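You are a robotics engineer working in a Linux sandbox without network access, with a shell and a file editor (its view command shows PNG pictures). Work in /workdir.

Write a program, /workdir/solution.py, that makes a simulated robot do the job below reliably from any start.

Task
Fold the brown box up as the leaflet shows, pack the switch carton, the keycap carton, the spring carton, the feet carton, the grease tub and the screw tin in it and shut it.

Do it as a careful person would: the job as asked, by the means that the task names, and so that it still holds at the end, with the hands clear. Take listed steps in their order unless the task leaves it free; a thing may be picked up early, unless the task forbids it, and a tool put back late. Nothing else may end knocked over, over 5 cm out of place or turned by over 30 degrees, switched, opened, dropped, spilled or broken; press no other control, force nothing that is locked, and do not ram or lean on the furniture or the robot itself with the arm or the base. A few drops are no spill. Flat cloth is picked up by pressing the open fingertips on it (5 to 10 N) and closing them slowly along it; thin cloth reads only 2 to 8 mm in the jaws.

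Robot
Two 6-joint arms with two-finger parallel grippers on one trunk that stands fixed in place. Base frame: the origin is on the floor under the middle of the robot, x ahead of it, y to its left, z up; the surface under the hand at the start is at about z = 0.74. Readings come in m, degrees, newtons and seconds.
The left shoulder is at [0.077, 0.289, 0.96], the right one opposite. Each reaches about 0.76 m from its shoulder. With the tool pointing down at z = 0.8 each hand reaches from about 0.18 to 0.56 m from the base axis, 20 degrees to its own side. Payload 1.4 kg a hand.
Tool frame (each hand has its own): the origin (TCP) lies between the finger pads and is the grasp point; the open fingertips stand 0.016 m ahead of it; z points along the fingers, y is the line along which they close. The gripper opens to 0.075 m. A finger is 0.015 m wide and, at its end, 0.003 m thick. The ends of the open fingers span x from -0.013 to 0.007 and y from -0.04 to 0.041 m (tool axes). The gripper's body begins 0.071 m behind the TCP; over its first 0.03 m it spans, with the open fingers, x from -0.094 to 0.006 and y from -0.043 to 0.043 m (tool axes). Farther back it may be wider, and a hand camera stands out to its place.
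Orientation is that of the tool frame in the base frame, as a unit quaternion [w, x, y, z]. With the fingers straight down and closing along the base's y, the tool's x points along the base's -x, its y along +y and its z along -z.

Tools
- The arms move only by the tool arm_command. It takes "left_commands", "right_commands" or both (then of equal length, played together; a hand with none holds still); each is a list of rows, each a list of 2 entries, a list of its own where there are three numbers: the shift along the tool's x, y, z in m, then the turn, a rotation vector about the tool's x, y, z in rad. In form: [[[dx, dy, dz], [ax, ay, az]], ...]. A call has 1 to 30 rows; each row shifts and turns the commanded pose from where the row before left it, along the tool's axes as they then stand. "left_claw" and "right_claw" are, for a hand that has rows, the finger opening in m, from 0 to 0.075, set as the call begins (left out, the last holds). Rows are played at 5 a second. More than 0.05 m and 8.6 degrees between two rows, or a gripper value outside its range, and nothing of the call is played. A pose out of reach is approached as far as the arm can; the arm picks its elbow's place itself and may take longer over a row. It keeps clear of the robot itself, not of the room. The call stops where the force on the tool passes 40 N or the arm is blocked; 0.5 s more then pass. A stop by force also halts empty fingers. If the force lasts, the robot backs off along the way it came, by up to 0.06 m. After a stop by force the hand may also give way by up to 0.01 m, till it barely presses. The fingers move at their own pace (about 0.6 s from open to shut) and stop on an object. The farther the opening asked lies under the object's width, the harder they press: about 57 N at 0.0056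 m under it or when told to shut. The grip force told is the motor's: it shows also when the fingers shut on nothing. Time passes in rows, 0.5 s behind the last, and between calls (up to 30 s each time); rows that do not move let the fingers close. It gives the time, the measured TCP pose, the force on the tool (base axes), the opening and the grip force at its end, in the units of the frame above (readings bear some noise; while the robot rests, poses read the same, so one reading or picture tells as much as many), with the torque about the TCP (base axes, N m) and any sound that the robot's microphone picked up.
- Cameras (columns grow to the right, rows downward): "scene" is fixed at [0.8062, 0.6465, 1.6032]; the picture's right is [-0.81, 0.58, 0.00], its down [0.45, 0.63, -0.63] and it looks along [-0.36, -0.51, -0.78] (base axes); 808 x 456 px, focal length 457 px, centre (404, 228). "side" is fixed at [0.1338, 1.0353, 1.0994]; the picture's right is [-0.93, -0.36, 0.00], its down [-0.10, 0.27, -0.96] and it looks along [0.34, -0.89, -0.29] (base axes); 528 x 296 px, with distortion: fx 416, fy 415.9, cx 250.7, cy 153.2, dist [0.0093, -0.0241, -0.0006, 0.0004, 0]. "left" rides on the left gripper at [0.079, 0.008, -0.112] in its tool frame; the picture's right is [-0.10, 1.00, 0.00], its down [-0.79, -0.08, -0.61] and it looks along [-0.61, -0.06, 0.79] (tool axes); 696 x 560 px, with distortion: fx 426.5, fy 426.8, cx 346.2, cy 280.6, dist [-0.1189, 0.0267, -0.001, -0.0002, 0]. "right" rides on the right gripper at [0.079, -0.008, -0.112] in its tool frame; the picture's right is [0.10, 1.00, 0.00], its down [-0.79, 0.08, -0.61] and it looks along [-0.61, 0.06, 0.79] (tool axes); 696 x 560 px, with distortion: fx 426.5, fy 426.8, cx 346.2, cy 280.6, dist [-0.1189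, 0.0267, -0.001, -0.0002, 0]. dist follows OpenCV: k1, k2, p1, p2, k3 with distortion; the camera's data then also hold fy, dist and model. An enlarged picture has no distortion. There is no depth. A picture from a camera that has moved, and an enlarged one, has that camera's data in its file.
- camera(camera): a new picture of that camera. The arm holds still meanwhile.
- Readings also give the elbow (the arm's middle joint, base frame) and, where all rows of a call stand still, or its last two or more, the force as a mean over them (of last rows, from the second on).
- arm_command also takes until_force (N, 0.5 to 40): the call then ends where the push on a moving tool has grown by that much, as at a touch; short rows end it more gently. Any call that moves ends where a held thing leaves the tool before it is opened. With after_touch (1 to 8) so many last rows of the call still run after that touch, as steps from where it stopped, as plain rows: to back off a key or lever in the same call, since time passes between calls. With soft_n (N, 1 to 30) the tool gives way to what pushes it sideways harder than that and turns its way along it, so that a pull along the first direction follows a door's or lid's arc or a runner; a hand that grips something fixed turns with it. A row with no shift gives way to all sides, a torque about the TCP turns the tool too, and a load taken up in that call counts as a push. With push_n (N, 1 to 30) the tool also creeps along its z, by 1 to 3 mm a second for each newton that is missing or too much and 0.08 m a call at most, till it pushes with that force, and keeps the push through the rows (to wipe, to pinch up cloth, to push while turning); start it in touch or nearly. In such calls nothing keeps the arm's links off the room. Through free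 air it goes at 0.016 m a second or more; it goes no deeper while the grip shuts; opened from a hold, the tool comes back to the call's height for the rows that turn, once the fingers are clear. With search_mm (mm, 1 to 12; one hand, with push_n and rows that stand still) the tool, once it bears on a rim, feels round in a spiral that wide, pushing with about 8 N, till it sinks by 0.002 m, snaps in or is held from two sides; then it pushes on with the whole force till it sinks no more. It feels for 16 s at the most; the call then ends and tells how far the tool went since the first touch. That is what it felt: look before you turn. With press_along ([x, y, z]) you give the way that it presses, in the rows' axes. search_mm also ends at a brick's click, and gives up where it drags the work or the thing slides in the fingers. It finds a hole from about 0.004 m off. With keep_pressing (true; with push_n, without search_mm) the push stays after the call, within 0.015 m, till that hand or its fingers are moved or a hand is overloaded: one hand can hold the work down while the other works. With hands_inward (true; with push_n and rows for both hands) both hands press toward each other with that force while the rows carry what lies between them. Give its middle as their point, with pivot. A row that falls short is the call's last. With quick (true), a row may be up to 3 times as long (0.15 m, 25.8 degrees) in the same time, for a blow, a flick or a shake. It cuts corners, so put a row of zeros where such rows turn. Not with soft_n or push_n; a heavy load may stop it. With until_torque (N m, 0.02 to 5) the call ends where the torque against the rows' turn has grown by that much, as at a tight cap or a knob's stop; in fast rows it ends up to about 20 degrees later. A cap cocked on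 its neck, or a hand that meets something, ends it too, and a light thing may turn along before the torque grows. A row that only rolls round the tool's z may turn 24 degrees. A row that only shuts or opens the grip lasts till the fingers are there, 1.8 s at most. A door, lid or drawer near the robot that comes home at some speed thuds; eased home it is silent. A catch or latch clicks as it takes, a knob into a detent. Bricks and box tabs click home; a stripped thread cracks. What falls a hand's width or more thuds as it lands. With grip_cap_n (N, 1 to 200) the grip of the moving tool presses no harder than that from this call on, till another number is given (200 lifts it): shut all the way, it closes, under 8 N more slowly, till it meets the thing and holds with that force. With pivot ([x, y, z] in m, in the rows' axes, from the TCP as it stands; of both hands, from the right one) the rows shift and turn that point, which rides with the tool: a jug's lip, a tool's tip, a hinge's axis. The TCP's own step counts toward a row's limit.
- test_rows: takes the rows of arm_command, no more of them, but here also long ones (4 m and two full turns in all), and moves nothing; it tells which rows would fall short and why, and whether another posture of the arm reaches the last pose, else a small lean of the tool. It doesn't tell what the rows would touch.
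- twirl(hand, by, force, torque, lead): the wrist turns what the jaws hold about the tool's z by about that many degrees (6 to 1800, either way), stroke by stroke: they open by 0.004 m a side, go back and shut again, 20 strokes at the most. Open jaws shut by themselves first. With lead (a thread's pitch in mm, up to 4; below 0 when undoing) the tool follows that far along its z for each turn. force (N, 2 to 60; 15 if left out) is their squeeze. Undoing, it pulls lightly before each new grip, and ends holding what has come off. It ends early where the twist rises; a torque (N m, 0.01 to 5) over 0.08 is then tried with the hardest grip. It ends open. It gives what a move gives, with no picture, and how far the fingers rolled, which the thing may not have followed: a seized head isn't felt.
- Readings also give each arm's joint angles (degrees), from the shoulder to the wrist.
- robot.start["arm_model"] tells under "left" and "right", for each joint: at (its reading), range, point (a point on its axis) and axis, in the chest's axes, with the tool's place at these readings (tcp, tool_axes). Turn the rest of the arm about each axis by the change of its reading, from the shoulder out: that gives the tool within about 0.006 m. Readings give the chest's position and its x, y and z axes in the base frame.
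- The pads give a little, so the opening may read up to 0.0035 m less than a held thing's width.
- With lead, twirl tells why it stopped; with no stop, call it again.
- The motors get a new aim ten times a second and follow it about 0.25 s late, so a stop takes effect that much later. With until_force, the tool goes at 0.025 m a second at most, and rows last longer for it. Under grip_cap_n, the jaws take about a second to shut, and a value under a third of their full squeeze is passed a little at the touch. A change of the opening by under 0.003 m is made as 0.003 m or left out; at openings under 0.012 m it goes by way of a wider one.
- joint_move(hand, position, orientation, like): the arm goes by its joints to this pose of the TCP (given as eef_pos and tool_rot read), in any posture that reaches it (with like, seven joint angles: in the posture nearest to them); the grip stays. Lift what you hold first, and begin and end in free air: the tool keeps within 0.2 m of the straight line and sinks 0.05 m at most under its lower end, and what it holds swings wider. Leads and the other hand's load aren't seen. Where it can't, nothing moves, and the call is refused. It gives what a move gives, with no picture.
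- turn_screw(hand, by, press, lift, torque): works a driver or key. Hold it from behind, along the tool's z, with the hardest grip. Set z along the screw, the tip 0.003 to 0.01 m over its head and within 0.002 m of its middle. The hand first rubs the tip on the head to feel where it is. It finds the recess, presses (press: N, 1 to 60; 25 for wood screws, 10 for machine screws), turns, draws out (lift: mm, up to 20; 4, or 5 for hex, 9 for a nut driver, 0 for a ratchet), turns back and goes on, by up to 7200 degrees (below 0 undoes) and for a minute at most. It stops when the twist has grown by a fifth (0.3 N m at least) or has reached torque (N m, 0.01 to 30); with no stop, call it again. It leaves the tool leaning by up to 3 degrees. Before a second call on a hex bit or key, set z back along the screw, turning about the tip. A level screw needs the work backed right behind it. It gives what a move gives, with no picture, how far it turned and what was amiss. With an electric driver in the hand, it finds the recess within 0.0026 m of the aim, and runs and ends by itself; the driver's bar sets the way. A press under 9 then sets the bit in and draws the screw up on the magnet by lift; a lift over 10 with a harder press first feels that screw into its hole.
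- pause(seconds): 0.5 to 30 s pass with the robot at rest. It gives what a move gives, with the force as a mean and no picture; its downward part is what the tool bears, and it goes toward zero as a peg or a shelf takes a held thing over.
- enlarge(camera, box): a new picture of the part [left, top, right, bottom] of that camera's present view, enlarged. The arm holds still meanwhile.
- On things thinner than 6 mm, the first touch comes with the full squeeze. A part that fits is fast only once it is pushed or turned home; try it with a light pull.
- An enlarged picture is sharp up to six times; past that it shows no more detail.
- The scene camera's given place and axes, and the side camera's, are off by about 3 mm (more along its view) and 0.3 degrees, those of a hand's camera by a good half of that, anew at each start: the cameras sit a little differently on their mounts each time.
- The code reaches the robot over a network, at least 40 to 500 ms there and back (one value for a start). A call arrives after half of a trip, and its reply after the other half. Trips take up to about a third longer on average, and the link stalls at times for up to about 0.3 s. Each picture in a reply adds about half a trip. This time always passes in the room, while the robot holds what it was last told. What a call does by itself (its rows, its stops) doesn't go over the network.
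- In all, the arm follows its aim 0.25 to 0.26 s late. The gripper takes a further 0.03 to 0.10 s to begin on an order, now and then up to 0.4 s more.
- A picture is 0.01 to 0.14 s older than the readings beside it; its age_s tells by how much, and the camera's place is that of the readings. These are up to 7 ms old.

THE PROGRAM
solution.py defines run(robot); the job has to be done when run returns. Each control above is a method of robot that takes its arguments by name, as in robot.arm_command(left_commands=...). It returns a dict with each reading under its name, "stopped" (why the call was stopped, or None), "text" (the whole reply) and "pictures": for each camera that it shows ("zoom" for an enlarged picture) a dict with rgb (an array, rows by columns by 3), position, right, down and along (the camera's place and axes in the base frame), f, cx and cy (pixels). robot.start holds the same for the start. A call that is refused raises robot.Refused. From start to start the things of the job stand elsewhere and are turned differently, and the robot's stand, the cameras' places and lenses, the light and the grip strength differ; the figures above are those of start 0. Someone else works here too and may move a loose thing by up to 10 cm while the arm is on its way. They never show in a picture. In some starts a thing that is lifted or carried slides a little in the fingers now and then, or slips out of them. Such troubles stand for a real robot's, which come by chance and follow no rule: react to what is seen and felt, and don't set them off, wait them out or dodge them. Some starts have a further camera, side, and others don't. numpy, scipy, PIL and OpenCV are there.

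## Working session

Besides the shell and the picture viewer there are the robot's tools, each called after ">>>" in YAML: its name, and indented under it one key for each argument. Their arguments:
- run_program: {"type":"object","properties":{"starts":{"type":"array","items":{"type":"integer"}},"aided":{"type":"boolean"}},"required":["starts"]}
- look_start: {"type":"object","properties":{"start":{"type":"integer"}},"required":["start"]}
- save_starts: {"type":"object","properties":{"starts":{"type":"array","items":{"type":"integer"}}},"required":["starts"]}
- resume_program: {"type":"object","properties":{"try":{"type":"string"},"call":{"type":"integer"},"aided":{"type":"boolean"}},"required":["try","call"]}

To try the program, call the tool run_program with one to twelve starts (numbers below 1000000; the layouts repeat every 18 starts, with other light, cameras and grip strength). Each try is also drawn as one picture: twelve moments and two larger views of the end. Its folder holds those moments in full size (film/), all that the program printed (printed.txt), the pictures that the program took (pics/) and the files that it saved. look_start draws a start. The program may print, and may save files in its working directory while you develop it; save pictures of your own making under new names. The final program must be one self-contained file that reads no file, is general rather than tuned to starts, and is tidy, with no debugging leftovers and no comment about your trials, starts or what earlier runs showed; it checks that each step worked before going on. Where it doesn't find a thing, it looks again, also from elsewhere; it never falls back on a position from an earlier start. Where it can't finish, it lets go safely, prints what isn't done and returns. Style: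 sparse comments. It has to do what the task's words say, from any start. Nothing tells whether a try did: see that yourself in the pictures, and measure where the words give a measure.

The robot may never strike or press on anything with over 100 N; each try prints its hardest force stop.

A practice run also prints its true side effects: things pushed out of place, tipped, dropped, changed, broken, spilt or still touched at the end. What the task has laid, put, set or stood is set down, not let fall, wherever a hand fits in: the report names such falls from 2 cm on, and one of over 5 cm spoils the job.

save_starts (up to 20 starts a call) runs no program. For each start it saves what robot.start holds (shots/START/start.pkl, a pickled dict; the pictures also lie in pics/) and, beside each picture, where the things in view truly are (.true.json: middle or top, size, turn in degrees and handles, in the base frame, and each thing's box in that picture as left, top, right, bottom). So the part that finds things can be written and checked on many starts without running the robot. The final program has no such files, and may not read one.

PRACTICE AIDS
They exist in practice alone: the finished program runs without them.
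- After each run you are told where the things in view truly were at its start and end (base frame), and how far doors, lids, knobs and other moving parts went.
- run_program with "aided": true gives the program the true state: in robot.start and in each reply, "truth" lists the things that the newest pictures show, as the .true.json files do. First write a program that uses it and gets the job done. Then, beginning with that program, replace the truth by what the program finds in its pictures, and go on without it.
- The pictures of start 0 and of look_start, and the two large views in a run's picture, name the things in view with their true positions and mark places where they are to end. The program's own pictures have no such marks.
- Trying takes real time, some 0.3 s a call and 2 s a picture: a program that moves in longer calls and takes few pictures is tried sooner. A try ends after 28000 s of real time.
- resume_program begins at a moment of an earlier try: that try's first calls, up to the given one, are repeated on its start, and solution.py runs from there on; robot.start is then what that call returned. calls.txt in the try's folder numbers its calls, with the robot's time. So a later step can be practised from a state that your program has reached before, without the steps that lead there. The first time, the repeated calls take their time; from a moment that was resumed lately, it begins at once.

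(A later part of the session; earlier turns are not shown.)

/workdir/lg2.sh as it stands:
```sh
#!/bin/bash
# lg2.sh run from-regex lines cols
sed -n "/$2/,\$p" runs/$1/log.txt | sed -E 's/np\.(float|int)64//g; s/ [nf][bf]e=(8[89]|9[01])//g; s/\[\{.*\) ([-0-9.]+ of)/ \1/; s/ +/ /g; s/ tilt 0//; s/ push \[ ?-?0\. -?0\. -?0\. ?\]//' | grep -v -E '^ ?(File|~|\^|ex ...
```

```bash
cd /workdir && sed -n 74,402p job.py
```

```text
class Worker:
    """Knows where the box is and keeps the arms clear of it, of the room and of each other."""

    def __init__(self, robot):
        self.rig = Rig(robot)
        self.left, self.right = self.rig.left, self.rig.right
        self.box = Box(x=0.45, y=0.2)
        self.offset, self.stock, self.attempt = np.zeros(3), 0.04, 0
        self.loose, self.packed = {}, {}
        self.weight, self.holds = None, {}
        self.inward = set()
        self.locked = set()
        self.chance = np.random.default_rng(0)

    def other(self, arm):
        return self.rig.arms[OTHER[arm.name]]

    def gap(self, arm, q, opening, box=None, touched=(), other=None):
        """The least room round an arm, in m; the fingers may meet what touched names."""
        box = box or self.box
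        fingers, body, bones = arm.cloud(q, opening)
        hand = np.r_[fingers, body]
        x, y, z = (hand + self.offset).T
        other = self.other(arm).hull() if other is None else other
        gaps = [body[:, 2].min() - TABLE, fingers[:, 2].min() - TABLE + 0.014 * ("table" in touched) + ("edge" in touched),
                bones[:, 2].min() - BONE - TABLE, np.maximum(x - PLATFORM[0], z - PLATFORM[2]).min(),
                np.maximum(FAR + 0.45 * (z - TABLE) - x, -0.08 - y).min(),
                np.maximum(y + 0.02, z - TABLE - self.stock).min() if "board" not in touched else 1.0,
                card_gap(box, body, NAMES), card_gap(box, bones, NAMES) - BONE,
                card_gap(box, fingers, [name for name in NAMES if name not in touched]),
                cKDTree(bones[:12]).query(body)[0].min() - BONE - 0.008]
        for tree, radius in other:
            gaps += [tree.query(hand[::4])[0].min() - radius - 0.016, tree.query(bones)[0].min() - radius - BONE - 0.02]
        gaps += [thing.gap(points) for things, points in ((self.loose, hand), (self.packed, apply(inv(box.frame), hand)))
                 for name, thing in things.items() if name not in touched]
        self.why = int(np.argmin(gaps))
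        return min(gaps)

    def choose(self, options, touched, what, avoid=None):
        """The best of options (cost, arm, way, [(pose, opening, box), ...]) that is within reach and clear.

        avoid stands in for the other arm's present hull."""
        ranked = []
        for cost, arm, way, keys in options:
            room = 15.0
            for T, _, _ in keys:
                room = min(room, arm.room(arm.joints(T)))
                if room < 3:
                    break
            else:
                ranked.append((cost - 0.5 * room, len(ranked), arm, way, keys))
        best = (np.inf, None, None)
        hulls = {arm: self.other(arm).hull() if avoid is None else avoid for arm in (self.left, self.right)}
        for cost, _, arm, way, keys in sorted(ranked):
            if cost >= best[0]:
                break
            gap = 0.012
            for T, opening, box in keys:
                gap = min(gap, self.gap(arm, arm.joints(T), opening, box, touched, hulls[arm]))
                if gap < 0.003:
                    break
            else:
                best = min(best, (cost + 1500 * (0.012 - gap), arm, way), key=lambda b: b[0])
        if best[1] is None:
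            if self.make_room():
                return self.choose(options, touched, what, avoid)
            raise NoWay(f"no hand gets at {what}")
        log('choose', what, best[1].name, ' '.join(str(best[2]).split())[:30], round(best[0], 1), 'of', len(ranked))
        return best[1:]

    def route(self, arm, goal, opening):
        """Postures that lead to a goal, keeping more room the farther they are from both ends."""
        other = self.other(arm).hull()
        ends = [(q, self.gap(arm, q, opening, other=other)) for q in (arm.want, goal)]
        room = min(3, arm.room(arm.want), arm.room(goal)) - 0.1

        def clear(q):
            needed = min([0.025] + [gap - 0.002 + 0.12 * sweep(q - end) for end, gap in ends])
            return arm.room(q) > room and self.gap(arm, q, opening, other=other) >= needed

        def grow(tree, q):
            way = min(tree, key=lambda way: np.linalg.norm((way[-1] - q) * LEVERS))
            steps = list(itertools.takewhile(clear, stride(way[-1], q, 0.016)))
            tree += [way + [step] for step in steps[::-3]]
            return way + steps[-1:]

        trees, home = [[[arm.want]], [[goal]]], arm.joints(self.home(arm))
        for n in range(500):
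            via = self.chance.dirichlet([0.5] * 3) @ [arm.want, goal, home] + self.chance.normal(size=6) * 0.12 / LEVERS ** 0.7
            ways = [grow(trees[n % 2], via if n else goal)]
            ways.append(grow(trees[1 - n % 2], ways[0][-1]))
            if np.allclose(ways[0][-1], ways[1][-1]):
                corners = ways[n % 2] + ways[1 - n % 2][-2::-1]
                break
        else:
            raise Trouble(f"the {arm.name} hand has no free way")
        path = [corners.pop(0)]
        while corners:
            last = next(i for i in range(len(corners))[::-1] if i == 0 or all(map(clear, stride(path[-1], corners[i], 0.016))))
            path += stride(path[-1], corners[last], 0.028) + [corners[last]]
            del corners[:last + 1]
        return path[1:]

    def travel(self, arm, T, claw=None):
        """Through free air to a pose."""
        if arm.adrift:
            self.rig.swing(arm, arm.now)
        path = self.route(arm, arm.plan([T])[0], max(arm.claw, claw or 0))
        self.inward.discard(arm.name)
        self.rig.play({arm: path}, {} if claw is None else {arm: claw})

    def make_room(self):
        """Sends home the arms that rest in front of the trunk, and tells whether there were any."""
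        arms = [self.rig.arms[name] for name in sorted(self.inward)]
        for arm in arms:
            self.travel(arm, self.home(arm))
        return bool(arms)

    def approach(self, arm, aim, **spreads):
        """Travels to the pose and opening that aim() gives, looks at the box from there and lines up with it."""
        before = self.box
        self.travel(arm, *aim())
        self.look(arm, **spreads)
        if apart(before, self.box) > 0.02:
            raise Trouble("the box has moved")
        self.rig.move(arm, aim()[0], step=0.01)
        self.rig.settle(arm, 0.0015, 2)

    def withdraw(self, arm, by=0.045):
        """Draws the hand back along its fingers, as far as the arm can."""
        path = line(arm.goal, arm.goal @ pose(-by * EZ), 0.012)
        path = list(itertools.takewhile(lambda T: arm.room(arm.joints(T)) > 1, path))
        if path:
            self.rig.play({arm: path})

    def home(self, arm):
        return pose([0.27, 0.42, 0.96] if arm is self.left else [0.30, -0.22, 0.95], leaning(0, 0, 90))

    def vantage(self, arm, names):
        """A pose near home from which the hand's camera sees these panels above the fingers."""
        frames = self.box.panels()
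        target = np.mean([apply(frames[name], PANELS[name][3]).mean(0) for name in names], 0)
        options = []
        for up, lean, toward, turn in itertools.product((0, 0.05), (0, 15, 30, 45), range(-120, 121, 20), (0, -30, 30, -60, 60)):
            T = pose(self.home(arm)[:3, 3] + up * EZ, leaning(lean, toward, toward + 90 + turn))
            ray = unit(apply(inv(T @ arm.mount), target))
            options.append((math.degrees(math.acos(ray @ unit((0, -0.33, 1)))) - 60 * up, arm, T, [(T, OPEN, self.box)]))
        return self.choose(options, (), "a place to look from")[1]

    def pause(self, seconds):
        self.rig.call("pause", seconds=seconds)

    # ------------------------------------------------------------ looking

    def find_blank(self):
        """Finds the blank in the scene picture; where that fails, the left hand's camera first tells about where it lies."""
        guess, reach = Box(x=0.45, y=0.2), (0.16, 45)
        for y in (None, 130, 220):
            if y:
                self.travel(self.left, at((320, y, 960), leaning(0, 0, 90)), OPEN)
                self.box = guess = seek_box(self.rig.picture("left"), Box(x=0.45, y=0.2), slack=3)
                reach = (0.045, 8)
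            self.rest(self.left)
            self.rest(self.right)
            scene = self.rig.picture("scene")
            box, report = fit([scene], seek_box(scene, guess, *reach), dict(x=0.01, y=0.01, yaw=2), [None], (4, 3, 2, 2))
            log('blank', share(report), tally(report), [round(box[k], 3) for k in PLACE[:3]])
            if share(report) > 0.45 and tally(report)[0] > 60:
                self.box = box
                return
        raise Trouble("the blank isn't seen")

    def survey(self):
        """Finds the blank, and by it how far the arms and cameras truly are from where they read."""
        rig = self.rig
        for arm in (self.right, self.left):
            rig.swing(arm, self.home(arm))
        self.find_blank()
        self.make_room()
        centre = pose([self.box["x"], self.box["y"], TABLE])
        stations = {
            self.left: [((-30, 130, 130), 0, 0, 0), ((-60, -10, 70), 0, 0, 10), ((-90, -20, 70), 35, 200, 20),
                        ((-50, -60, 130), 10, 0, 90), ((-20, 30, 90), 35, -80, 45), ((-30, 30, 80), 45, 0, 90),
                        ((-40, 40, 110), 10, 0, 160), ((-30, 90, 90), 0, 0, 90)],
            self.right: [((-80, -200, 130), 0, 0, 140), ((-50, -150, 120), 10, 60, 130), ((-30, -90, 80), 20, 60, 180),
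                         ((-20, -30, 100), 40, 60, 150), ((-40, -60, 80), 35, 60, 70), ((-60, -120, 110), 30, 60, 220)]}
        views = {}
        for arm, places in stations.items():
            views[arm] = []
            for point, *angles in places:
                T = centre @ at(point, leaning(*angles))
                if arm.room(arm.joints(T)) > 3 and self.gap(arm, arm.joints(T), OPEN) > 0.035:
                    self.travel(arm, T, OPEN)
                    views[arm].append(rig.picture(arm.name))
            self.travel(arm, self.home(arm))
            arm.mount = fit_mount(views[arm], arm.mount, arm.opening)
            for view in list(views[arm]):
                view.T = arm.true(view.q) @ arm.mount
                seek_camera(view, self.box)
                report = fit([view], self.box, {}, [(0.015, 3, view.T[:3, 3] + 0.15 * view.T[:3, 2])], (12, 8, 5, 3, 2, 2))[1]
                log(arm.name, 'view', round(share(report), 2), report[0, 1].sum())
                if share(report) < 0.6 or report[0, 1].sum() < 40:
                    views[arm].remove(view)
        before = self.box
        self.find_blank()
        if apart(before, self.box) > 0.006:
            raise Trouble("the blank has moved")
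        if min(map(len, views.values())) < 2:
            raise Trouble("the hands' cameras don't show the blank")
        self.calibrate(views)

    def calibrate(self, views):
        """Finds the joints' zero errors and the blank's place that together explain the hand cameras' views."""
        box, B = self.box, self.box.frame
        spread = np.radians([1, 1.5, 2, 3, 2, 3])
        points = apply(inv(B), edge_points(box)[0] + EZ * CARD / 2)
        seen = {view: seen_edges(view, box, view.T) for arm in views for view in views[arm]}

        def placed(x):
            return box.but(x=box["x"] + 0.005 * x[0], y=box["y"] + 0.005 * x[1], yaw=box["yaw"] + 0.4 * x[2])

        def misses(x):
            out, moved = [x], apply(placed(x).frame, points)
            for arm, zero in zip(views, x[3:].reshape(2, 6) * spread):
                for view in views[arm]:
                    index, _, uv, normal = seen[view]
                    miss = ((view.pixels(moved[index], arm.chain.forward(view.q + zero) @ arm.mount) - uv) * normal).sum(1)
                    out.append(miss * 1.5 / math.sqrt(len(miss)) * (1 + np.mean(miss ** 2) / 16) ** -0.3)
            return np.concatenate(out)

        result = least_squares(misses, np.zeros(15))
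        log('calibration', result.x, 'px', np.array([np.linalg.norm(m) / 1.5 for m in np.split(result.fun[15:], np.cumsum([len(s[0]) for s in seen.values()])[:-1])]))
        self.box = placed(result.x)
        self.offset = (B - self.box.frame)[:3, 3]
        for arm, zero in zip(views, result.x[3:].reshape(2, 6) * spread):
            arm.zero = zero
        view = self.overview()
        view.T = self.box.frame @ inv(B) @ view.T
        fit([view], self.box, {}, [(0.004, 0.3, self.box.frame[:3, 3])])
        self.rig.fixed["scene"].T = view.T @ inv(view.told) @ self.rig.fixed["scene"].told

    def overview(self, room=1.7):
        corners = np.concatenate([apply(T, PANELS[name][3]) for name, T in self.box.panels().items()])
        middle = (corners.min(0) + corners.max(0)) / 2
        return self.rig.picture("scene", middle, room * np.linalg.norm(corners - middle, axis=1).max())

    def look(self, *arms, afar=False, **spreads):
        """Finds the box and its creases anew, given how unsure they are; corrects the arms' idea of their poses, too.

        With afar, each of the arms first goes to where its camera shows the whole box."""
        free = {name: 2 for name in NAMES[1:] if self.box[name] and name not in self.locked}
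        free.update(dict(x=0.006, y=0.006, yaw=2.0), **dict(z=0.002, roll=1.0) if self.box["roll"] else {})
        free.update(spreads)
        for grasp in self.holds.values():
            free.pop(grasp.name, None)
        place = {key: free[key] for key in PLACE if key in free}
        sure = [name for name in NAMES if all(free.get(crease, 0) < 8 for crease in lineage(name))]
        views, loose = [self.overview(1.7 + 0.4 * afar)], [None]
        box, report = fit(views, self.box, place, loose, (20, 12, 8, 5, 3, 2), sure)
        if share(report, sure) < 0.55:
            other, found = fit(views, seek_box(views[0], self.box, 0.11, 30), place, loose, (8, 5, 3, 2), sure)
            if share(found, sure) > 0.55 and tally(found, sure)[0] > max(40, 1.2 * tally(report, sure)[0]):
                box = other
            elif share(report, sure) < 0.4:
                box = self.box
        for arm in arms:
            if afar:
                self.travel(arm, self.vantage(arm, spreads))
            arm.fix = np.eye(4)
            views.append(self.rig.picture(arm.name))
            loose.append((0.002, 0.5, arm.now[:3, 3]))
        starts = [view.T for view in views]
        self.box, report = refit(views, box, free, loose)
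        for arm, view, start in zip(arms, views[1:], starts[1:]):
            arm.fix = view.T @ inv(start)
        check(self, views, report, spreads, arms[0] if arms else None)
        if tally(report)[1] > 30 and share(report) < 0.35:
            self.box = box
            raise Trouble("the box doesn't look as expected")
        return report

    def weigh(self, arm, spots, force, avoid=None):
        """Holds the box down by pressing shut fingers on it at one of the spots (panel, x, y in mm), clear of avoid."""
        def tool(way, lift=0.0):
            (_, x, y), *angles = way
            return self.box.frame @ at((x, y, 1.5 + lift), leaning(*angles))

        touched = [spot[0] for spot in spots] + ["table"]
        if self.weight is arm:
            if self.gap(arm, arm.q, 0, touched=touched, other=avoid) > 0.005:
                return
            self.unweigh()
        away = apply(self.box.frame, np.r_[spots[0][1:], 0] / 1000) - arm.chain.points[0]
        heading = round(math.degrees(math.atan2(away[1], away[0])) - self.box["yaw"])
        ways = itertools.product(spots, (0, 15, 25, 35, 45), heading + np.array([0, -30, 30, -60, 60]), heading + np.arange(-180, 180, 45))
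        options = [(2 * spots.index(way[0]) + 0.1 * abs(way[1] - 25), arm, way, [(tool(way, lift), 0, self.box) for lift in (0, 40)])
                   for way in ways]
        way = self.choose(options, touched, "a place to hold the box down", avoid)[1]
        arm.contact = TIP
        self.travel(arm, tool(way, 40), 0.0)
        self.rig.move(arm, tool(way, 8), tool(way), step=0.008)
        self.rig.press(arm, -min(force, 0.05 / np.linalg.norm(arm.give(EZ))) * EZ, 4)
        self.weight = arm

    def unweigh(self):
        arm, self.weight = self.weight, None
        if arm:
            self.rig.press(arm, 0 * EZ, 4)
            self.rig.move(arm, shifted(arm.goal, 0.04 * EZ), step=0.015)

    def rest(self, arm):
        """Takes an arm out of the way, to where it hides least of the box from the scene camera."""
        if self.weight is arm:
            self.unweigh()
        scene, s = self.rig.fixed["scene"], 1 if arm is self.left else -1
        uv = scene.pixels(edge_points(self.box)[0][CUT])

        def cost(option):
            scene.hidden[:] = 0
            scene.hide(arm.solids(arm.joints(option[1])))
            return option[0] - scene.shows(uv).mean()

        places = [(0.0, self.home(arm)), (0.02, pose([0.06, s * 0.53, 0.96], leaning(0, 0, 90 + 90 * s))),
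                  (0.03, pose([0.31, s * 0.54, 0.96], leaning(0, 0, 90))), (0.2, pose([0.22, s * 0.16, 0.99], leaning(0, 0, 90 - 40 * s)))]
        places = [place for place in places if self.gap(arm, arm.joints(place[1]), arm.claw) > 0.03] or places
        more, T = min(places, key=cost)
        self.travel(arm, T)
        if more > 0.1:
            self.inward.add(arm.name)
```

```bash
cd /workdir && sed -n 372,530p fold.py
```

```text
    def front(self):
        """The left hand tips the box so that the right can take the flat front by its faces and raise it."""
        rig, left, right = self.rig, self.left, self.right
        if self.box["front"] > 30:
            return
        self.hold(left, "front", 0)
        flat = self.box
        self.steer([left], tipped(flat, 14), {left: 1.0 * EZ}, degrees=2)
        self.look(roll=3, pitch=2, z=0.002, front=1, back=3)
        flat = flat.but({key: self.box[key] for key in ("x", "y", "yaw")})
        grasps = [(0.1 * abs(slant) + 0.05 * abs(along), Grasp("inner", 30, along, slant, flip))
                  for along in (0, -20, 20, -40, 40) for slant in (0, 15, -15, 30, -30) for flip in (1, -1)]
        plans = [(-1.0 * less, [flat.but(front=40, rim=3, inner=7), flat.but(front=90, inner=less)]) for less in (0, -6, -12, -18)]
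        half, up = self.pinch(grasps, plans, (20, 27, 34), [right])[1]
        right.contact = TIP + 0.037 * EZ
        self.steer([left, right], half, {left: -12 * EZ, right: 3 * half.panels()["front"][:3, 2]})
        for u in np.minimum(np.arange(1, 33) / 18, 1):
            box = blend(half, up, u)
            rig.track(right, self.holds[right].tool(box), [(box.panels()["front"][:3, 2], 0, 7)], share=0.4)
        self.box = up
        snap(self, 'front up', size=0.4); state(self, left); state(self, right)
        self.steer([right], up.but(front=settled(0, 90, 99)), {right: 0 * EZ, left: -12 * EZ})
        right.contact = TIP
        self.release(right)
        self.rest(right)
        self.look(front=8, rim=3, inner=8)
        if self.box["front"] < 30:
            raise Trouble("the front wall won't stay up")

    def roll(self):
        """A finger rolls the inner wall over the ears, with the other finger behind the front wall."""
        rig, arm = self.rig, self.right

        def shape(angle):
            first = self.box
            upright = first.but(front=90, rim=first["rim"] + 14, inner=first["inner"] + 8)
            marks = [first, upright] + [first.but(front=front, rim=rim, inner=total - front - rim) for total, front, rim in (
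                (165, 90, 58), (180, 86, 70), (225, 88, 85), (270, 90, 90)) if total > slope(upright)]
            front, rim = (np.interp(angle, list(map(slope, marks)), [mark[name] for mark in marks]) for name in ("front", "rim"))
            return first.but(front=front, rim=rim, inner=angle - front - rim)

        def hand(angle):
            return [np.interp(angle, (50, 130, 180, 200, 225, 240), values) for values in (
                (42, 30, 22, 18, 7, 0), (27, 27, 29, 30, 35, 39), (0.01, 0.05, 0.05, 0.045, 0.037, 0.031))]

        def tool(way, angle=0.0, back=0.0):
            angle = max(angle, slope(self.box))
            (along, slant, flip), (lean, r, opening), box = way, hand(angle), shape(angle)
            point = polar(r, box["inner"], along) + polar(1.5 + back, box["inner"] - 90)
            R = box.frame[:3, :3] @ rot(EX, lean) @ rot(EY, slant) @ frame(-EZ, flip * EY)
            return at(1000 * apply(crease(box, "inner"), point / 1000), R, TIP + EY * flip * opening / 2)

        angles = np.maximum((0, 115, 165, 200, 240), slope(self.box))
        options = [(0.1 * abs(way[1]) + 0.05 * abs(way[0]), arm, way, [(tool(way, a), hand(a)[2], shape(a)) for a in angles])
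                   for way in itertools.product((0, -15, 15), (0, -10, 10, -20), (1, -1))]
        way = self.choose(options, ("front", "rim", "inner", "near front ear", "far front ear"), "the inner wall")[1]
        self.approach(arm, lambda: (tool(way, back=20) @ pose(-0.02 * EZ), hand(slope(self.box))[2]), front=4, rim=3, inner=4)
        rig.move(arm, tool(way, back=12), tool(way, back=4), step=0.008)
        inward = self.box.frame[:3, 1]
        for angle in np.r_[np.arange(0, 163, 5.5), np.arange(165, 241, 3.75)]:
            if angle > slope(self.box) + 2:
                least, most = (np.interp(angle, (130, 160, 175, 230), values) for values in ((0, 0, -2, -2), (2, 1, 0, 1)))
                arm.contact = TIP + EY * way[2] * arm.opening / 2
                rig.track(arm, tool(way, angle), [(inward, least, most), (EZ, -8 if angle < 222 else -3, 2)], hand(angle)[2], 0.4)
                if angle in (195, 225): state(self, arm); snap(self, f'{angle:.0f}', (0, -70, 30), 0.25)
        state(self, arm)
        if (arm.now - arm.goal)[2, 3] > 0.02:
            raise Trouble("the inner wall doesn't go down")
        self.box = shape(270)
        arm.contact = TIP
        upright = at(1000 * apply(self.box.frame, (way[0] / 1000, -0.078, 0.018)), arm.goal[:3, :3])
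        self.holds[arm] = Grasp("front", 18, way[0], way[1], way[2], 3.5)
        rig.play({arm: [shifted(upright, 0.005 * inward)] + [upright] * 3}, {arm: 0.0}, {arm: 0 * EZ}, grip_cap_n=200)

    def clamp(self):
        """Works the inner wall over the base and holds it lightly, with the hand slanting away from the far end."""
        rig, arm, B, grasp = self.rig, self.right, self.box.frame, self.holds[self.right]

        def tool(slant, inward=0.0, lean=0.0, height=12.0):
            return B @ at((min(grasp.along, 0) - 12, inward - 78, height), rot(EX, lean) @ rot(EY, slant) @ frame(-EZ, grasp.flip * EY))

        options = [(0.5 * slant + lean, arm, (slant, lean), [(tool(slant, 8, lean), 0.028, self.box), (tool(slant), 0.009, self.box)])
                   for slant in (-40, -35, -30) for lean in (-11, -8, -5)]
        slant, lean = self.choose(options, list(WALLED) + ["base", "table"], "the front wall")[1]
        for _ in range(4):
            # Jaws that shut at a tilt lift the inner wall as they right themselves.
            rig.move(arm, tool(slant, 7, 0, 14), tool(slant, 8, lean), degrees=4, claw=0.028, push=-2 * EZ)
            rig.play({arm: [tool(slant, 4, lean)] + [tool(slant, 0, lean)] * 4}, {arm: 0.0})
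            state(self, arm)
            rig.move(arm, tool(slant), degrees=3)
            state(self, arm); fine(self, 'in')
            if arm.opening < 0.0099:
                break
        else:
            raise Trouble("the inner wall doesn't pass over the base")
        rig.grip(arm, 0.0, 6, grip_cap_n=8)
        rig.press(arm, -8 * EZ, 3)
        self.box.update(WALLED, rim=70, inner=110)
        self.look(x=0.012, yaw=4)

    def seat(self):
        """The left hand presses on the wall's top till the tabs click into their slots; the right lets go under that load."""
        rig, arm = self.rig, self.left

        def tool(way, lift=0.0):
            return self.box.frame @ at((way[0], -76, 56 + lift), leaning(*way[1:]))

        ways = itertools.product((86, 76), (0, 10, 20), range(-180, 180, 45), range(-180, 180, 30))
        options = [(0.5 * way[1] + 6 * abs(math.sin(math.radians(way[3]))), arm, way, [(tool(way, lift), 0, self.box) for lift in (0, 35)])
                   for way in ways]
        way = self.choose(options, list(WALLED), "the top of the front wall")[1]
        arm.contact = TIP
        for _ in range(3):
            self.approach(arm, lambda: (tool(way, 35), 0.0))
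            rig.move(arm, tool(way, 9), step=0.008)
            rig.settle(arm)
            rig.move(arm, tool(way), step=0.003)
            self.weight = arm
            for force in (8, 22):
                if arm.miss[2] > -0.012:
                    rig.press(arm, -force * EZ, 5)
            state(self, arm); fine(self, 'top')
            if arm.miss[2] > -0.012:
                break
            self.unweigh()
        else:
            raise Trouble("the left hand slips off the front wall")
        self.release(self.right)
        fine(self, 'let go')
        if rig.clicks < 2:
            rig.press(arm, -30 * EZ, 4)
            state(self, arm); fine(self, 'harder')
        self.unweigh()

    def wall(self):
        """Makes the double front wall."""
        rig = self.rig
        if slope(self.box) < 255:
            self.front()
            self.hold(self.left, "roll")
            rig.clicks = 0
            self.roll()
            self.release(self.left)
            self.rest(self.left)
            save(self, 'rolled')  # dev
        elif rig.clicks < 2 and self.attempt < 5:
            self.box.update(WALLED)
            self.pinch(wall_grasps("front"), [(0, [self.box])], arms=[self.right])
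        if self.holds:
            self.clamp()
            self.seat()
            self.rest(self.right)
            self.rest(self.left)
            if rig.clicks < 2:
                raise Trouble("the tabs haven't clicked into their slots")
        self.box.update(WALLED)
        self.locked.update(WALLED)
        self.look()
```

```bash
cd /workdir && sed -n 199,266p pack.py && sed -n 200,222p fold.py && ls runs/096_start42 && cat d.py
```

```text
    def lay_down(self, arm):
        """Lowers what a hand carries till it meets whatever lies below."""
        if arm.adrift:
            self.rig.swing(arm, arm.now)
        while arm.miss[2] < 0.004 and apply(arm.goal, arm.load)[:, 2].min() > TABLE:
            self.rig.move(arm, shifted(arm.goal, -0.005 * EZ))

    def let_go(self):
        """Opens both hands and takes them out of the way; the one that holds the box down lowers it and goes last."""
        rig = self.rig
        if list(self.holds) == [self.right] and "front" not in self.locked:
            # An inner wall that springs back would clamp the fingers, and the box would rise with them.
            with contextlib.suppress(Trouble):
                self.weigh(self.left, [("lid", x, 160) for x in (0, -50, 50)], 9)
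        if len(self.right.load):
            with contextlib.suppress(Trouble):
                self.lay_down(self.right)
        last = self.weight or next(iter(self.holds), self.left)
        arms = (self.other(last), last)
        self.box = self.box.but({name: 90 for name in NAMES[1:] if self.box[name] > 110})
        for arm in arms:
            if arm is last and arm in self.holds and abs(self.box["roll"]) > 5 and not arm.adrift:
                with contextlib.suppress(Trouble):
                    self.steer([arm], self.box.but(z=0, roll=0, pitch=0), degrees=2)
            self.holds.pop(arm, None)
            arm.load = arm.load[:0]
            with contextlib.suppress(Trouble):
                rig.press(arm, 0 * EZ, 4)
                rig.grip(arm, min(arm.opening + 0.02, OPEN), grip_cap_n=200)
            with contextlib.suppress(Trouble):
                if arm.adrift:
                    rig.swing(arm, arm.now)
                if self.gap(arm, arm.q, arm.claw) < 0.025 or arm.now[2, 3] < TABLE + 0.06:
                    self.withdraw(arm)
        self.box, self.weight = self.box.but(z=0, roll=0, pitch=0), None
        for arm in arms + arms[:1]:
            with contextlib.suppress(Trouble):
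                self.rest(arm)

    def work(self):
        ears, lid = [name for name in NAMES if name.endswith("ear")], ["back", "lid", "tuck"]
        steps = [("finding the blank", self.survey, []), ("raising the sides", self.sides, ["near", "far"]),
                 ("folding the ears in", self.ears, ears), ("making the front wall", self.wall, ["near", "front", "rim", "inner"]),
                 ("raising the lid", self.back, lid), ("folding the wings", self.wings, lid + ["near wing", "far wing"]),
                 ("folding the tuck", self.tuck, lid)]
        steps += [(f"packing the {name}", functools.partial(self.pack, name), []) for name in SIZES]
        steps += [("shutting the box", self.shut, lid)]
        for i, (what, step, creases) in enumerate(steps):
            if i < self.first: continue  # dev
            for self.attempt in range(6):
                try:
                    if self.attempt and i:
                        spreads = {name: 4 if name in ("rim", "inner", "lid") else LOST for name in creases if name not in self.locked}
                        self.look(*[self.left, self.right] * bool(spreads), afar=True, **spreads)
                    step()
                    break
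                except Exception as trouble:
                    print(f"Trouble {what}: {trouble}.")
                    if not isinstance(trouble, Trouble): log(__import__('traceback').format_exc()[-900:])  # dev
                    log('TROUBLE', what, trouble); snap(self, 'trouble', size=0.5); state(self, self.left); state(self, self.right)
                    if STRICT: raise  # dev
                    self.let_go()
            else:
                print("Not done: " + ", ".join(step[0] for step in steps[i:]) + ".")
                return
            self.first = i + 1; save(self, str(i))  # dev
            if i == self.last: return  # dev
        print("The box is folded, packed and shut.")
    def check_holds(self):
        for arm, grasp in self.holds.items():
            if not self.grips(arm) or arm.opening > 0.007 + 0.002 * grasp.inset:
                raise Trouble(f"the {arm.name} hand has no hold on the {grasp.name} panel")

    def steer(self, arms, box, pushes=None, step=0.01, degrees=4.0):
        """Brings the box to a new state by the panels that these arms hold."""
        n = 2
        for arm in arms:
            ends = [self.holds[arm].tool(blend(self.box, box, u)) for u in np.linspace(0, 1, 5)]
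            n = max(n, math.ceil(sum(len(line(A, B, step / 10, degrees / 10)) for A, B in zip(ends[:-1], ends[1:])) / 10))
        states = [blend(self.box, box, (i + 1) / n) for i in range(n)]
        self.rig.play({arm: list(map(self.holds[arm].tool, states)) for arm in arms}, {}, pushes)
        self.box = Box(box)
        self.check_holds()

    def release(self, arm):
        self.rig.press(arm, 0 * EZ, 4)
        self.rig.grip(arm, 0.026 + 0.002 * self.holds.pop(arm).inset, grip_cap_n=200)
        self.withdraw(arm)

    def carry(self, arm, place):
        """Slides the box by the wall that an arm holds, lifting it a little."""
calls.txt
ck_0.pkl
ck_1.pkl
ck_2.pkl
ck_near.pkl
ck_rolled.pkl
film
film.png
log.txt
look112.pkl
look115.pkl
look135.pkl
look138.pkl
look152.pkl
look155.pkl
look172.pkl
look176.pkl
look184.pkl
look187.pkl
look207.pkl
look210.pkl
look226.pkl
look234.pkl
look248.pkl
look252.pkl
look267.pkl
look276.pkl
look291.pkl
look294.pkl
look308.pkl
look316.pkl
look330.pkl
look332.pkl
look336.pkl
look381.pkl
look390.pkl
look394.pkl
look453.pkl
look456.pkl
look49.pkl
look492.pkl
look495.pkl
look511.pkl
look515.pkl
look526.pkl
look53.pkl
look542.pkl
look545.pkl
look584.pkl
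look587.pkl
look597.pkl
look613.pkl
look616.pkl
look657.pkl
look660.pkl
look677.pkl
look681.pkl
look691.pkl
look707.pkl
look710.pkl
look749.pkl
look75.pkl
look752.pkl
look762.pkl
look78.pkl
look783.pkl
look786.pkl
look796.pkl
look812.pkl
look815.pkl
pics
printed.txt
sheet0.png
sheet1.png
sheet2.png
sheet3.png
shot0.jpg
shot1.jpg
shot10.jpg
shot11.jpg
shot12.jpg
shot13.jpg
shot14.jpg
shot15.jpg
shot16.jpg
shot17.jpg
shot18.jpg
shot19.jpg
shot2.jpg
shot20.jpg
shot21.jpg
shot22.jpg
shot23.jpg
shot24.jpg
shot25.jpg
shot26.jpg
shot27.jpg
shot28.jpg
shot29.jpg
shot3.jpg
shot30.jpg
shot31.jpg
shot32.jpg
shot33.jpg
shot34.jpg
shot35.jpg
shot36.jpg
shot37.jpg
shot38.jpg
shot39.jpg
shot4.jpg
shot40.jpg
shot41.jpg
shot42.jpg
shot43.jpg
shot44.jpg
shot45.jpg
shot5.jpg
shot6.jpg
shot7.jpg
shot8.jpg
shot9.jpg
solution.py
from dry import *
exec(open(sys.argv[1]).read())
job=load(sys.argv[2],sys.argv[3])
try: experiment(job)
except Trouble as e: print('TROUBLE',e)
```

```bash
cd /workdir && ./lg2.sh 096_start48 'CHECKPOINT 2' 60 190; echo; ./lg2.sh 096_start45 'CHECKPOINT 2' 42 190
```

```text
CHECKPOINT 2 call 271
choose the near panel left ((33, -42, 20, -1), -5.6 of 7
look 274 0.63/362 0.46/122 [-1.7 -0.6 0.8] err 8.5 3.0 0.4 near=83/86 nbe=94/89
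 left tip [-103. 43.4 32.8] lag [-2.1 1.4 -0.2] F [-1.3 -0.1 -0.2] open 2.0 grip 53.0
 left tip [-100.1 42.3 33.5] lag [0.8 0.3 1. ] push [-0.2 -0.2 1.5] F [-0.1 0.6 0. ] open 2.0 grip 53.2
look 288 0.63/329 err 8.8 3.7 0.3 nbe=94/89
look 290 0.68/325 err 8.9 6.2 0.1 front=-1/0 back=13/11 nbe=94/89
choose the inner panel right ((30, 20, 30, -1), 27, [{'x': 4.0 of 191
look 294 0.68/251 0.50/114 [-0.4 1. 1.6] err 9.2 4.8 0.2 inner=-1/0 nbe=94/89
 right tip [ 21.7 -170.6 17.7] lag [ 1.7 -2.8 -4.7] F [ 0.2 -2. -1.7] open 2.0 grip 53.0
[11] front up | x 0.3811 y 0.1924 yaw -5.3 z 0.742 inner=2 rim=1 near=91 front=88
 left tip [-101.8 43. 32. ] lag [-0.9 1. -0.4] push [ -0. -0.8 -12. ] F [ 0.1 2.3 12.8] open 2.0 grip 53.3
 right tip [ 43. -81.3 65.1] lag [4.5 0.2 7.2] push [0. 1.9 0. ] F [ 0.7 -2.3 3.2] open 2.0 grip 53.2
look 339 0.65/332 err 8.6 2.8 0.0 front=50/50 rim=1/? inner=-17/? nbe=94/89
 left tip [-98.4 41.2 33.8] lag [ 2.6 -0.8 1.4] push [-0.5 0.2 1.5] F [-1.2 0.3 1.2] open 2.0 grip 52.7
look 348 0.66/302 err 9.1 2.8 0.2 nbe=94/89
choose the inner wall right (0, -10, 1) -6.5 of 9
look 352 0.77/160 0.59/148 [ 1.8 -0.7 1.9] err 9.1 3.0 0.1 front=54/49 rim=2/-0 inner=-14/0 nbe=94/89
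 right tip [ 2.4 -47.5 48.4] lag [ 2.4 0.3 -0.8] push [ 0. 0. -3.6] F [-1.5 -1.5 4. ] open 45.5 grip 0.9
[12] 195 | x 0.3853 y 0.1117 yaw 1.7 z 0.741 rim=92 inner=12 front=90 near=91 ffe=92
 right tip [ 1.8 -45.8 32.8] lag [1.8 3.5 2.6] push [ 0. -0.5 -3. ] F [-1.8 -1.2 4.5] open 36.8 grip 1.2
[13] 225 | x 0.3850 y 0.1113 yaw 1.6 z 0.741 rim=99 inner=30 front=90 near=91
 right tip [ 2.1 -53.2 23.8] lag [2.1 1.5 3.2] push [ 0. -1.3 -3. ] F [-1.6 -0.5 3.2] open 31.0 grip 1.3
CHECKPOINT rolled call 405
choose the front wall right (-40, -11) -38.5 of 9
 right tip [ -6.3 -62.8 21. ] lag [ 5.7 15.2 9. ] push [ 0. 0. -2.] F [ 0.1 -2.1 4.3] open 9.0 grip 53.1
 right tip [-12.6 -75.5 11.1] lag [-0.6 2.5 -0.9] push [ 0. 0. -2.] F [-1.2 1.6 1.5] open 8.4 grip 53.2
[14] in | x 0.3720 y 0.1155 yaw 1.9 z 0.743 tilt 1 front=90 inner=113 rim=67 near=89 far=89
 f 90.1 r 66.7 i 113.3 tab y -75.07 z 1.76 open 8.4 grip 53.2 clicks 0
astray ['rim'] [158.5 213. ] [156.51 213. ]
look 412 0.74/213 err 8.8 3.1 0.3 nbe=94/89
choose the top of the front wall left (86, 0, -180, 150) -4.2 of 218
astray ['rim'] [107.89 187. ] [132.32 198. ]
look 415 0.76/124 0.51/74 [-2.6 -0.3 -0.8] err 9.3 1.1 0.6 rim=83/72 nbe=94/89
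 TEXT 426 heard: click, click
 left tip [ 83.5 -73.4 54.1] lag [-2.5 2.6 -1.9] push [ 0. 0. -22.] F [-1. 0.8 24.8] open 0.0 grip 40.8
[15] top | x 0.3704 y 0.1132 yaw 1.8 z 0.742 tilt 1 front=90 inner=98 rim=82 far=89 near=89
 f 89.6 r 82.2 i 98.2 tab y -74.94 z -0.00 open 9.3 grip 10.8 clicks 2
[16] let go | x 0.3700 y 0.1132 yaw 2.2 z 0.742 rim=90 front=90 inner=90 far=89 near=89
 f 89.6 r 89.7 i 89.5 tab y -73.74 z -0.90 open 33.1 grip 0.1 clicks 2
astray ['lid'] [ 63.34 316. ] [ 76.55 274. ]
look 440 0.28/274 err 2.5 40.5 0.2 lid=-6/0 nbe=94/89
TROUBLE making the front wall the box doesn't look as expected
[17] trouble | x 0.3760 y 0.0750 yaw 5.7 z 0.742 tuck=1 far wing=1 near=89
 left tip [-96.5 308.8 203.7] lag [ 1. -0.7 0.7] F [ 1.4 1. -0.5] open 0.0 grip 40.1
 right tip [-345.9 -631.2 204.5] lag [-0. 0.1 1.5] F [ 0.2 1.2 -0.8] open 33.1 grip 0.1
astray ['lid'] [ 66.2 316. ] [ 71.99 259. ]
look 449 0.21/316 err 2.9 38.1 -0.4 nbe=94/89
TROUBLE making the front wall the box doesn't look as expected
[18] trouble | x 0.3760 y 0.0750 yaw 5.7 z 0.742 tuck=1 far wing=1 near=89
 left tip [-97.6 309.3 203.5] lag [-0.1 -0.1 0.5] F [0.9 0.3 0.4] open 20.0 grip 0.1
 right tip [-346.2 -631.9 204.9] lag [-0.2 -0.7 1.9] F [-0.3 0. -1. ] open 53.1 grip 0.0
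astray ['lid'] [ 57.88 316. ] [ 83.92 262. ]
look 458 0.32/262 err 1.3 50.4 0.2 lid=-8/0 nbe=94/89
TROUBLE making the front wall the box doesn't look as expected
[19] trouble | x 0.3760 y 0.0750 yaw 5.7 z 0.742 tuck=1 far wing=1 near=89
 left tip [-97.9 309. 203.3] lag [-0.4 -0.4 0.3] F [ 0.9 -0.4 -0.2] open 40.0 grip 0.1
 right tip [-346.9 -632.5 205.6] lag [-1. -1.3 2.6] F [0.4 0.7 0.5] open 73.1 grip 0.0
astray ['lid'] [ 64.91 316. ] [ 69.76 259. ]
look 467 0.21/316 err 2.9 37.9 -0.4 nbe=94/89

CHECKPOINT 2 call 297
choose the near panel left ((33, -42, 20, -1), -4.2 of 8
look 300 0.70/330 0.63/127 [ 0.1 -0. 1.3] err -9.0 -2.2 -0.4 near=79/80
 left tip [-98.7 42.6 34.1] lag [1.3 0.6 1.1] F [-0.5 1.1 0.6] open 2.0 grip 56.2
 left tip [-99. 41.6 33.5] lag [ 1. -0.4 0.3] push [-0.2 0.4 1.5] F [ 1. 0.1 -0.4] open 2.0 grip 56.2
look 314 0.76/332 err -9.9 -2.7 -0.5 
look 316 0.76/332 err -10.0 -3.9 -0.6 front=0/0 back=13/11
choose the inner panel right ((30, 0, 30, -1), 27, [{'x': n 2.8 of 220
look 320 0.70/334 0.61/136 [0.5 0.3 1.2] err -10.1 -5.2 -0.6 inner=-0/0
 right tip [ 0.7 -167.9 19.7] lag [ 0.7 -0.6 -4.1] F [ 0.2 -2.1 -1.7] open 2.0 grip 55.7
[13] front up | x 0.3982 y 0.1957 yaw -4.7 z 0.741 inner=4 rim=1 near=92 front=86
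 left tip [-99.6 45. 32.5] lag [ 0.4 3. -0.6] push [ 0. -0.6 -12. ] F [ 0.4 3.7 11.2] open 2.0 grip 55.6
 right tip [ 21.2 -80.6 62.1] lag [2.7 0.9 4.2] push [0. 1.6 0. ] F [ 0.5 -4.2 1.7] open 2.0 grip 56.5
look 365 0.75/313 err -9.7 -2.5 -0.5 front=49/48 rim=-0/-0 inner=-0/?
 left tip [-98.2 40.8 34.3] lag [ 1.7 -1.2 1.3] push [-0.3 0.1 1.5] F [-0.3 0.6 -0.2] open 2.0 grip 56.0
look 374 0.72/334 err -10.7 -2.6 -0.4 
choose the inner wall right (0, -10, 1) -6.5 of 9
look 377 0.66/321 0.62/144 [0.3 0.5 1.8] err -10.9 -2.8 -0.5 front=49/48 rim=-0/-0 inner=0/3
 right tip [ 1.3 -50.1 53. ] lag [ 1.3 -1.8 3.9] push [ 0. 0.4 -4.6] F [-1. -3.5 7.6] open 47.4 grip 0.1
[14] 195 | x 0.4029 y 0.1171 yaw 2.2 z 0.741 rim=72 inner=21 front=90 near=92
 right tip [ -0.1 -46.9 29.7] lag [-0.1 2.9 -0.6] push [ 0. -0.4 -3. ] F [-0.4 0. 3.6] open 36.1 grip 1.3
[15] 225 | x 0.4029 y 0.1171 yaw 2.2 z 0.741 inner=58 rim=76 front=89 near=92
 right tip [ -0.9 -53.1 20. ] lag [-0.9 1.2 -0.6] push [-0. -0.9 -3. ] F [1. 1.3 2.6] open 31.8 grip 1.0
CHECKPOINT rolled call 429
choose the front wall right (-40, -11) -38.5 of 9
 right tip [ -5.1 -59.4 20.4] lag [ 6.9 18.6 8.4] push [ 0. 0. -2.] F [1.3 1. 3.1] open 8.5 grip 55.9
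 right tip [-13.6 -75.5 9.1] lag [-1.6 2.5 -2.9] push [ 0. 0. -2.] F [0.6 1.4 0.5] open 8.3 grip 56.3
[16] in | x 0.3909 y 0.1206 yaw 1.8 z 0.743 tilt 1 front=90 inner=113 rim=67 near=88 far=88
 f 90.1 r 67.3 i 112.7 tab y -75.04 z 1.69 open 8.3 grip 56.3 clicks 0
look 436 0.65/304 err -11.1 -2.0 -0.6 
choose the top of the front wall left (86, 0, -180, 150) -4.4 of 234
look 439 0.64/289 0.58/69 [-0.1 0.5 -0.3] err -11.1 -2.1 -0.6 
 left tip [ 84.8 -74.9 52.7] lag [-1.2 1.1 -3.3] push [ 0. 0. -22.] F [-0.3 0.1 22.7] open 0.0 grip 42.3
[17] top | x 0.3890 y 0.1181 yaw 2.2 z 0.742 front=90 inner=103 rim=77 far=89 near=89
 f 89.9 r 77.4 i 102.9 tab y -74.95 z 0.54 open 9.2 grip 10.0 clicks 0
 TEXT 452 heard: click, click
[18] let go | x 0.3888 y 0.1179 yaw 2.3 z 0.742 rim=81 inner=98 front=90 far=89 near=89
 f 89.9 r 80.8 i 98.3 tab y -73.74 z 0.14 open 33.2 grip 0.1 clicks 2
look 462 0.65/348 err -11.2 -2.8 -0.6 
CHECKPOINT 3 call 462
choose the front panel right ((22, 0, 20, -1), 0, [{'x': 0. -5.5 of 11
look 465 0.65/337 0.58/76 [0.1 3.1 1.1] err -10.8 -2.9 -0.6 
```

```bash
cd /workdir && for d in $(ls -d runs/0[7-9]*); do if [ -f $d/log.txt ]; then a=$(grep -A1 -E '^\[[0-9]+\] (top|let go|harder)' $d/log.txt | grep ' f ' | awk '{printf "r%s z%s c%s | ", $4, $11, $NF}'); [ -n "$a" ] && echo "$(basename $d) $a" | cut -c1-150; fi; done | tail -45; cat runs/096_start48/printed.txt | tail -12 | cut -c1-250
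```

```text
077_start3 r73.9 z0.95 c0 | r81.5 z0.10 c2 | 
078_start4 r80.6 z0.19 c2 | r88.9 z-0.82 c2 | 
078_start6 r80.4 z0.21 c2 | r87.9 z-0.70 c2 | 
078_start7 r80.4 z0.21 c2 | r88.8 z-0.82 c2 | 
080_start10 r81.0 z0.14 c2 | r88.3 z-0.75 c2 | 
080_start5 r81.4 z0.09 c2 | r89.0 z-0.83 c2 | 
080_start9 r80.5 z0.20 c2 | r87.6 z-0.66 c2 | 
082_start8 r81.4 z0.09 c2 | r88.6 z-0.78 c2 | 
084_start30 r80.8 z0.17 c2 | r88.1 z-0.72 c2 | 
084_start31 r80.8 z0.17 c2 | r89.3 z-0.87 c2 | 
084_start32 r80.6 z0.19 c2 | r87.0 z-0.57 c2 | 
086_start33 r80.6 z0.19 c2 | r89.2 z-0.86 c2 | 
086_start34 r81.2 z0.12 c2 | r89.8 z-0.94 c2 | 
087_start35 r80.6 z0.19 c2 | r87.3 z-0.62 c2 | 
087_start36 r81.0 z0.14 c2 | r87.6 z-0.66 c2 | 
087_start37 r81.2 z0.12 c2 | r88.9 z-0.82 c2 | 
092_start47 r82.2 z-0.00 c2 | r88.5 z-0.77 c2 | 
092_start49 r80.6 z0.19 c2 | r88.7 z-0.80 c2 | 
092_start50 r85.0 z-0.34 c2 | r90.2 z-0.95 c2 | 
095_start206 r81.0 z0.14 c2 | r88.2 z-0.73 c2 | 
095_start223 r80.6 z0.19 c2 | r87.3 z-0.63 c2 | 
095_start254 r81.7 z0.06 c2 | r89.2 z-0.87 c2 | 
095_start51 r80.9 z0.15 c2 | r89.8 z-0.90 c2 | 
096_start40 r81.0 z0.14 c2 | r89.3 z-0.86 c2 | 
096_start41 r81.0 z0.14 c2 | r87.6 z-0.66 c2 | 
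096_start42 r81.1 z0.13 c2 | r88.9 z-0.83 c2 | r87.3 z-0.62 c0 | r89.2 z-0.83 c0 | r89.5 z-0.87 c0 | r87.8 z-0.68 c0 | r89.6 z-0.88 c0 | r89.7 z-0.89 
096_start45 r77.4 z0.54 c0 | r80.8 z0.14 c2 | 
096_start46 r80.9 z0.15 c2 | r87.1 z-0.60 c2 | 
096_start48 r82.2 z-0.00 c2 | r89.7 z-0.90 c2 | 
Trouble making the front wall: the box doesn't look as expected.
Trouble making the front wall: the box doesn't look as expected.
Trouble making the front wall: the box doesn't look as expected.
Trouble making the front wall: the box doesn't look as expected.
Trouble making the front wall: the box doesn't look as expected.
Trouble making the front wall: the box doesn't look as expected.
Not done: making the front wall, raising the lid, folding the wings, folding the tuck, packing the switch carton, packing the keycap carton, packing the spring carton, packing the feet carton, packing the grease tub, packing the screw tin, shutting t
```

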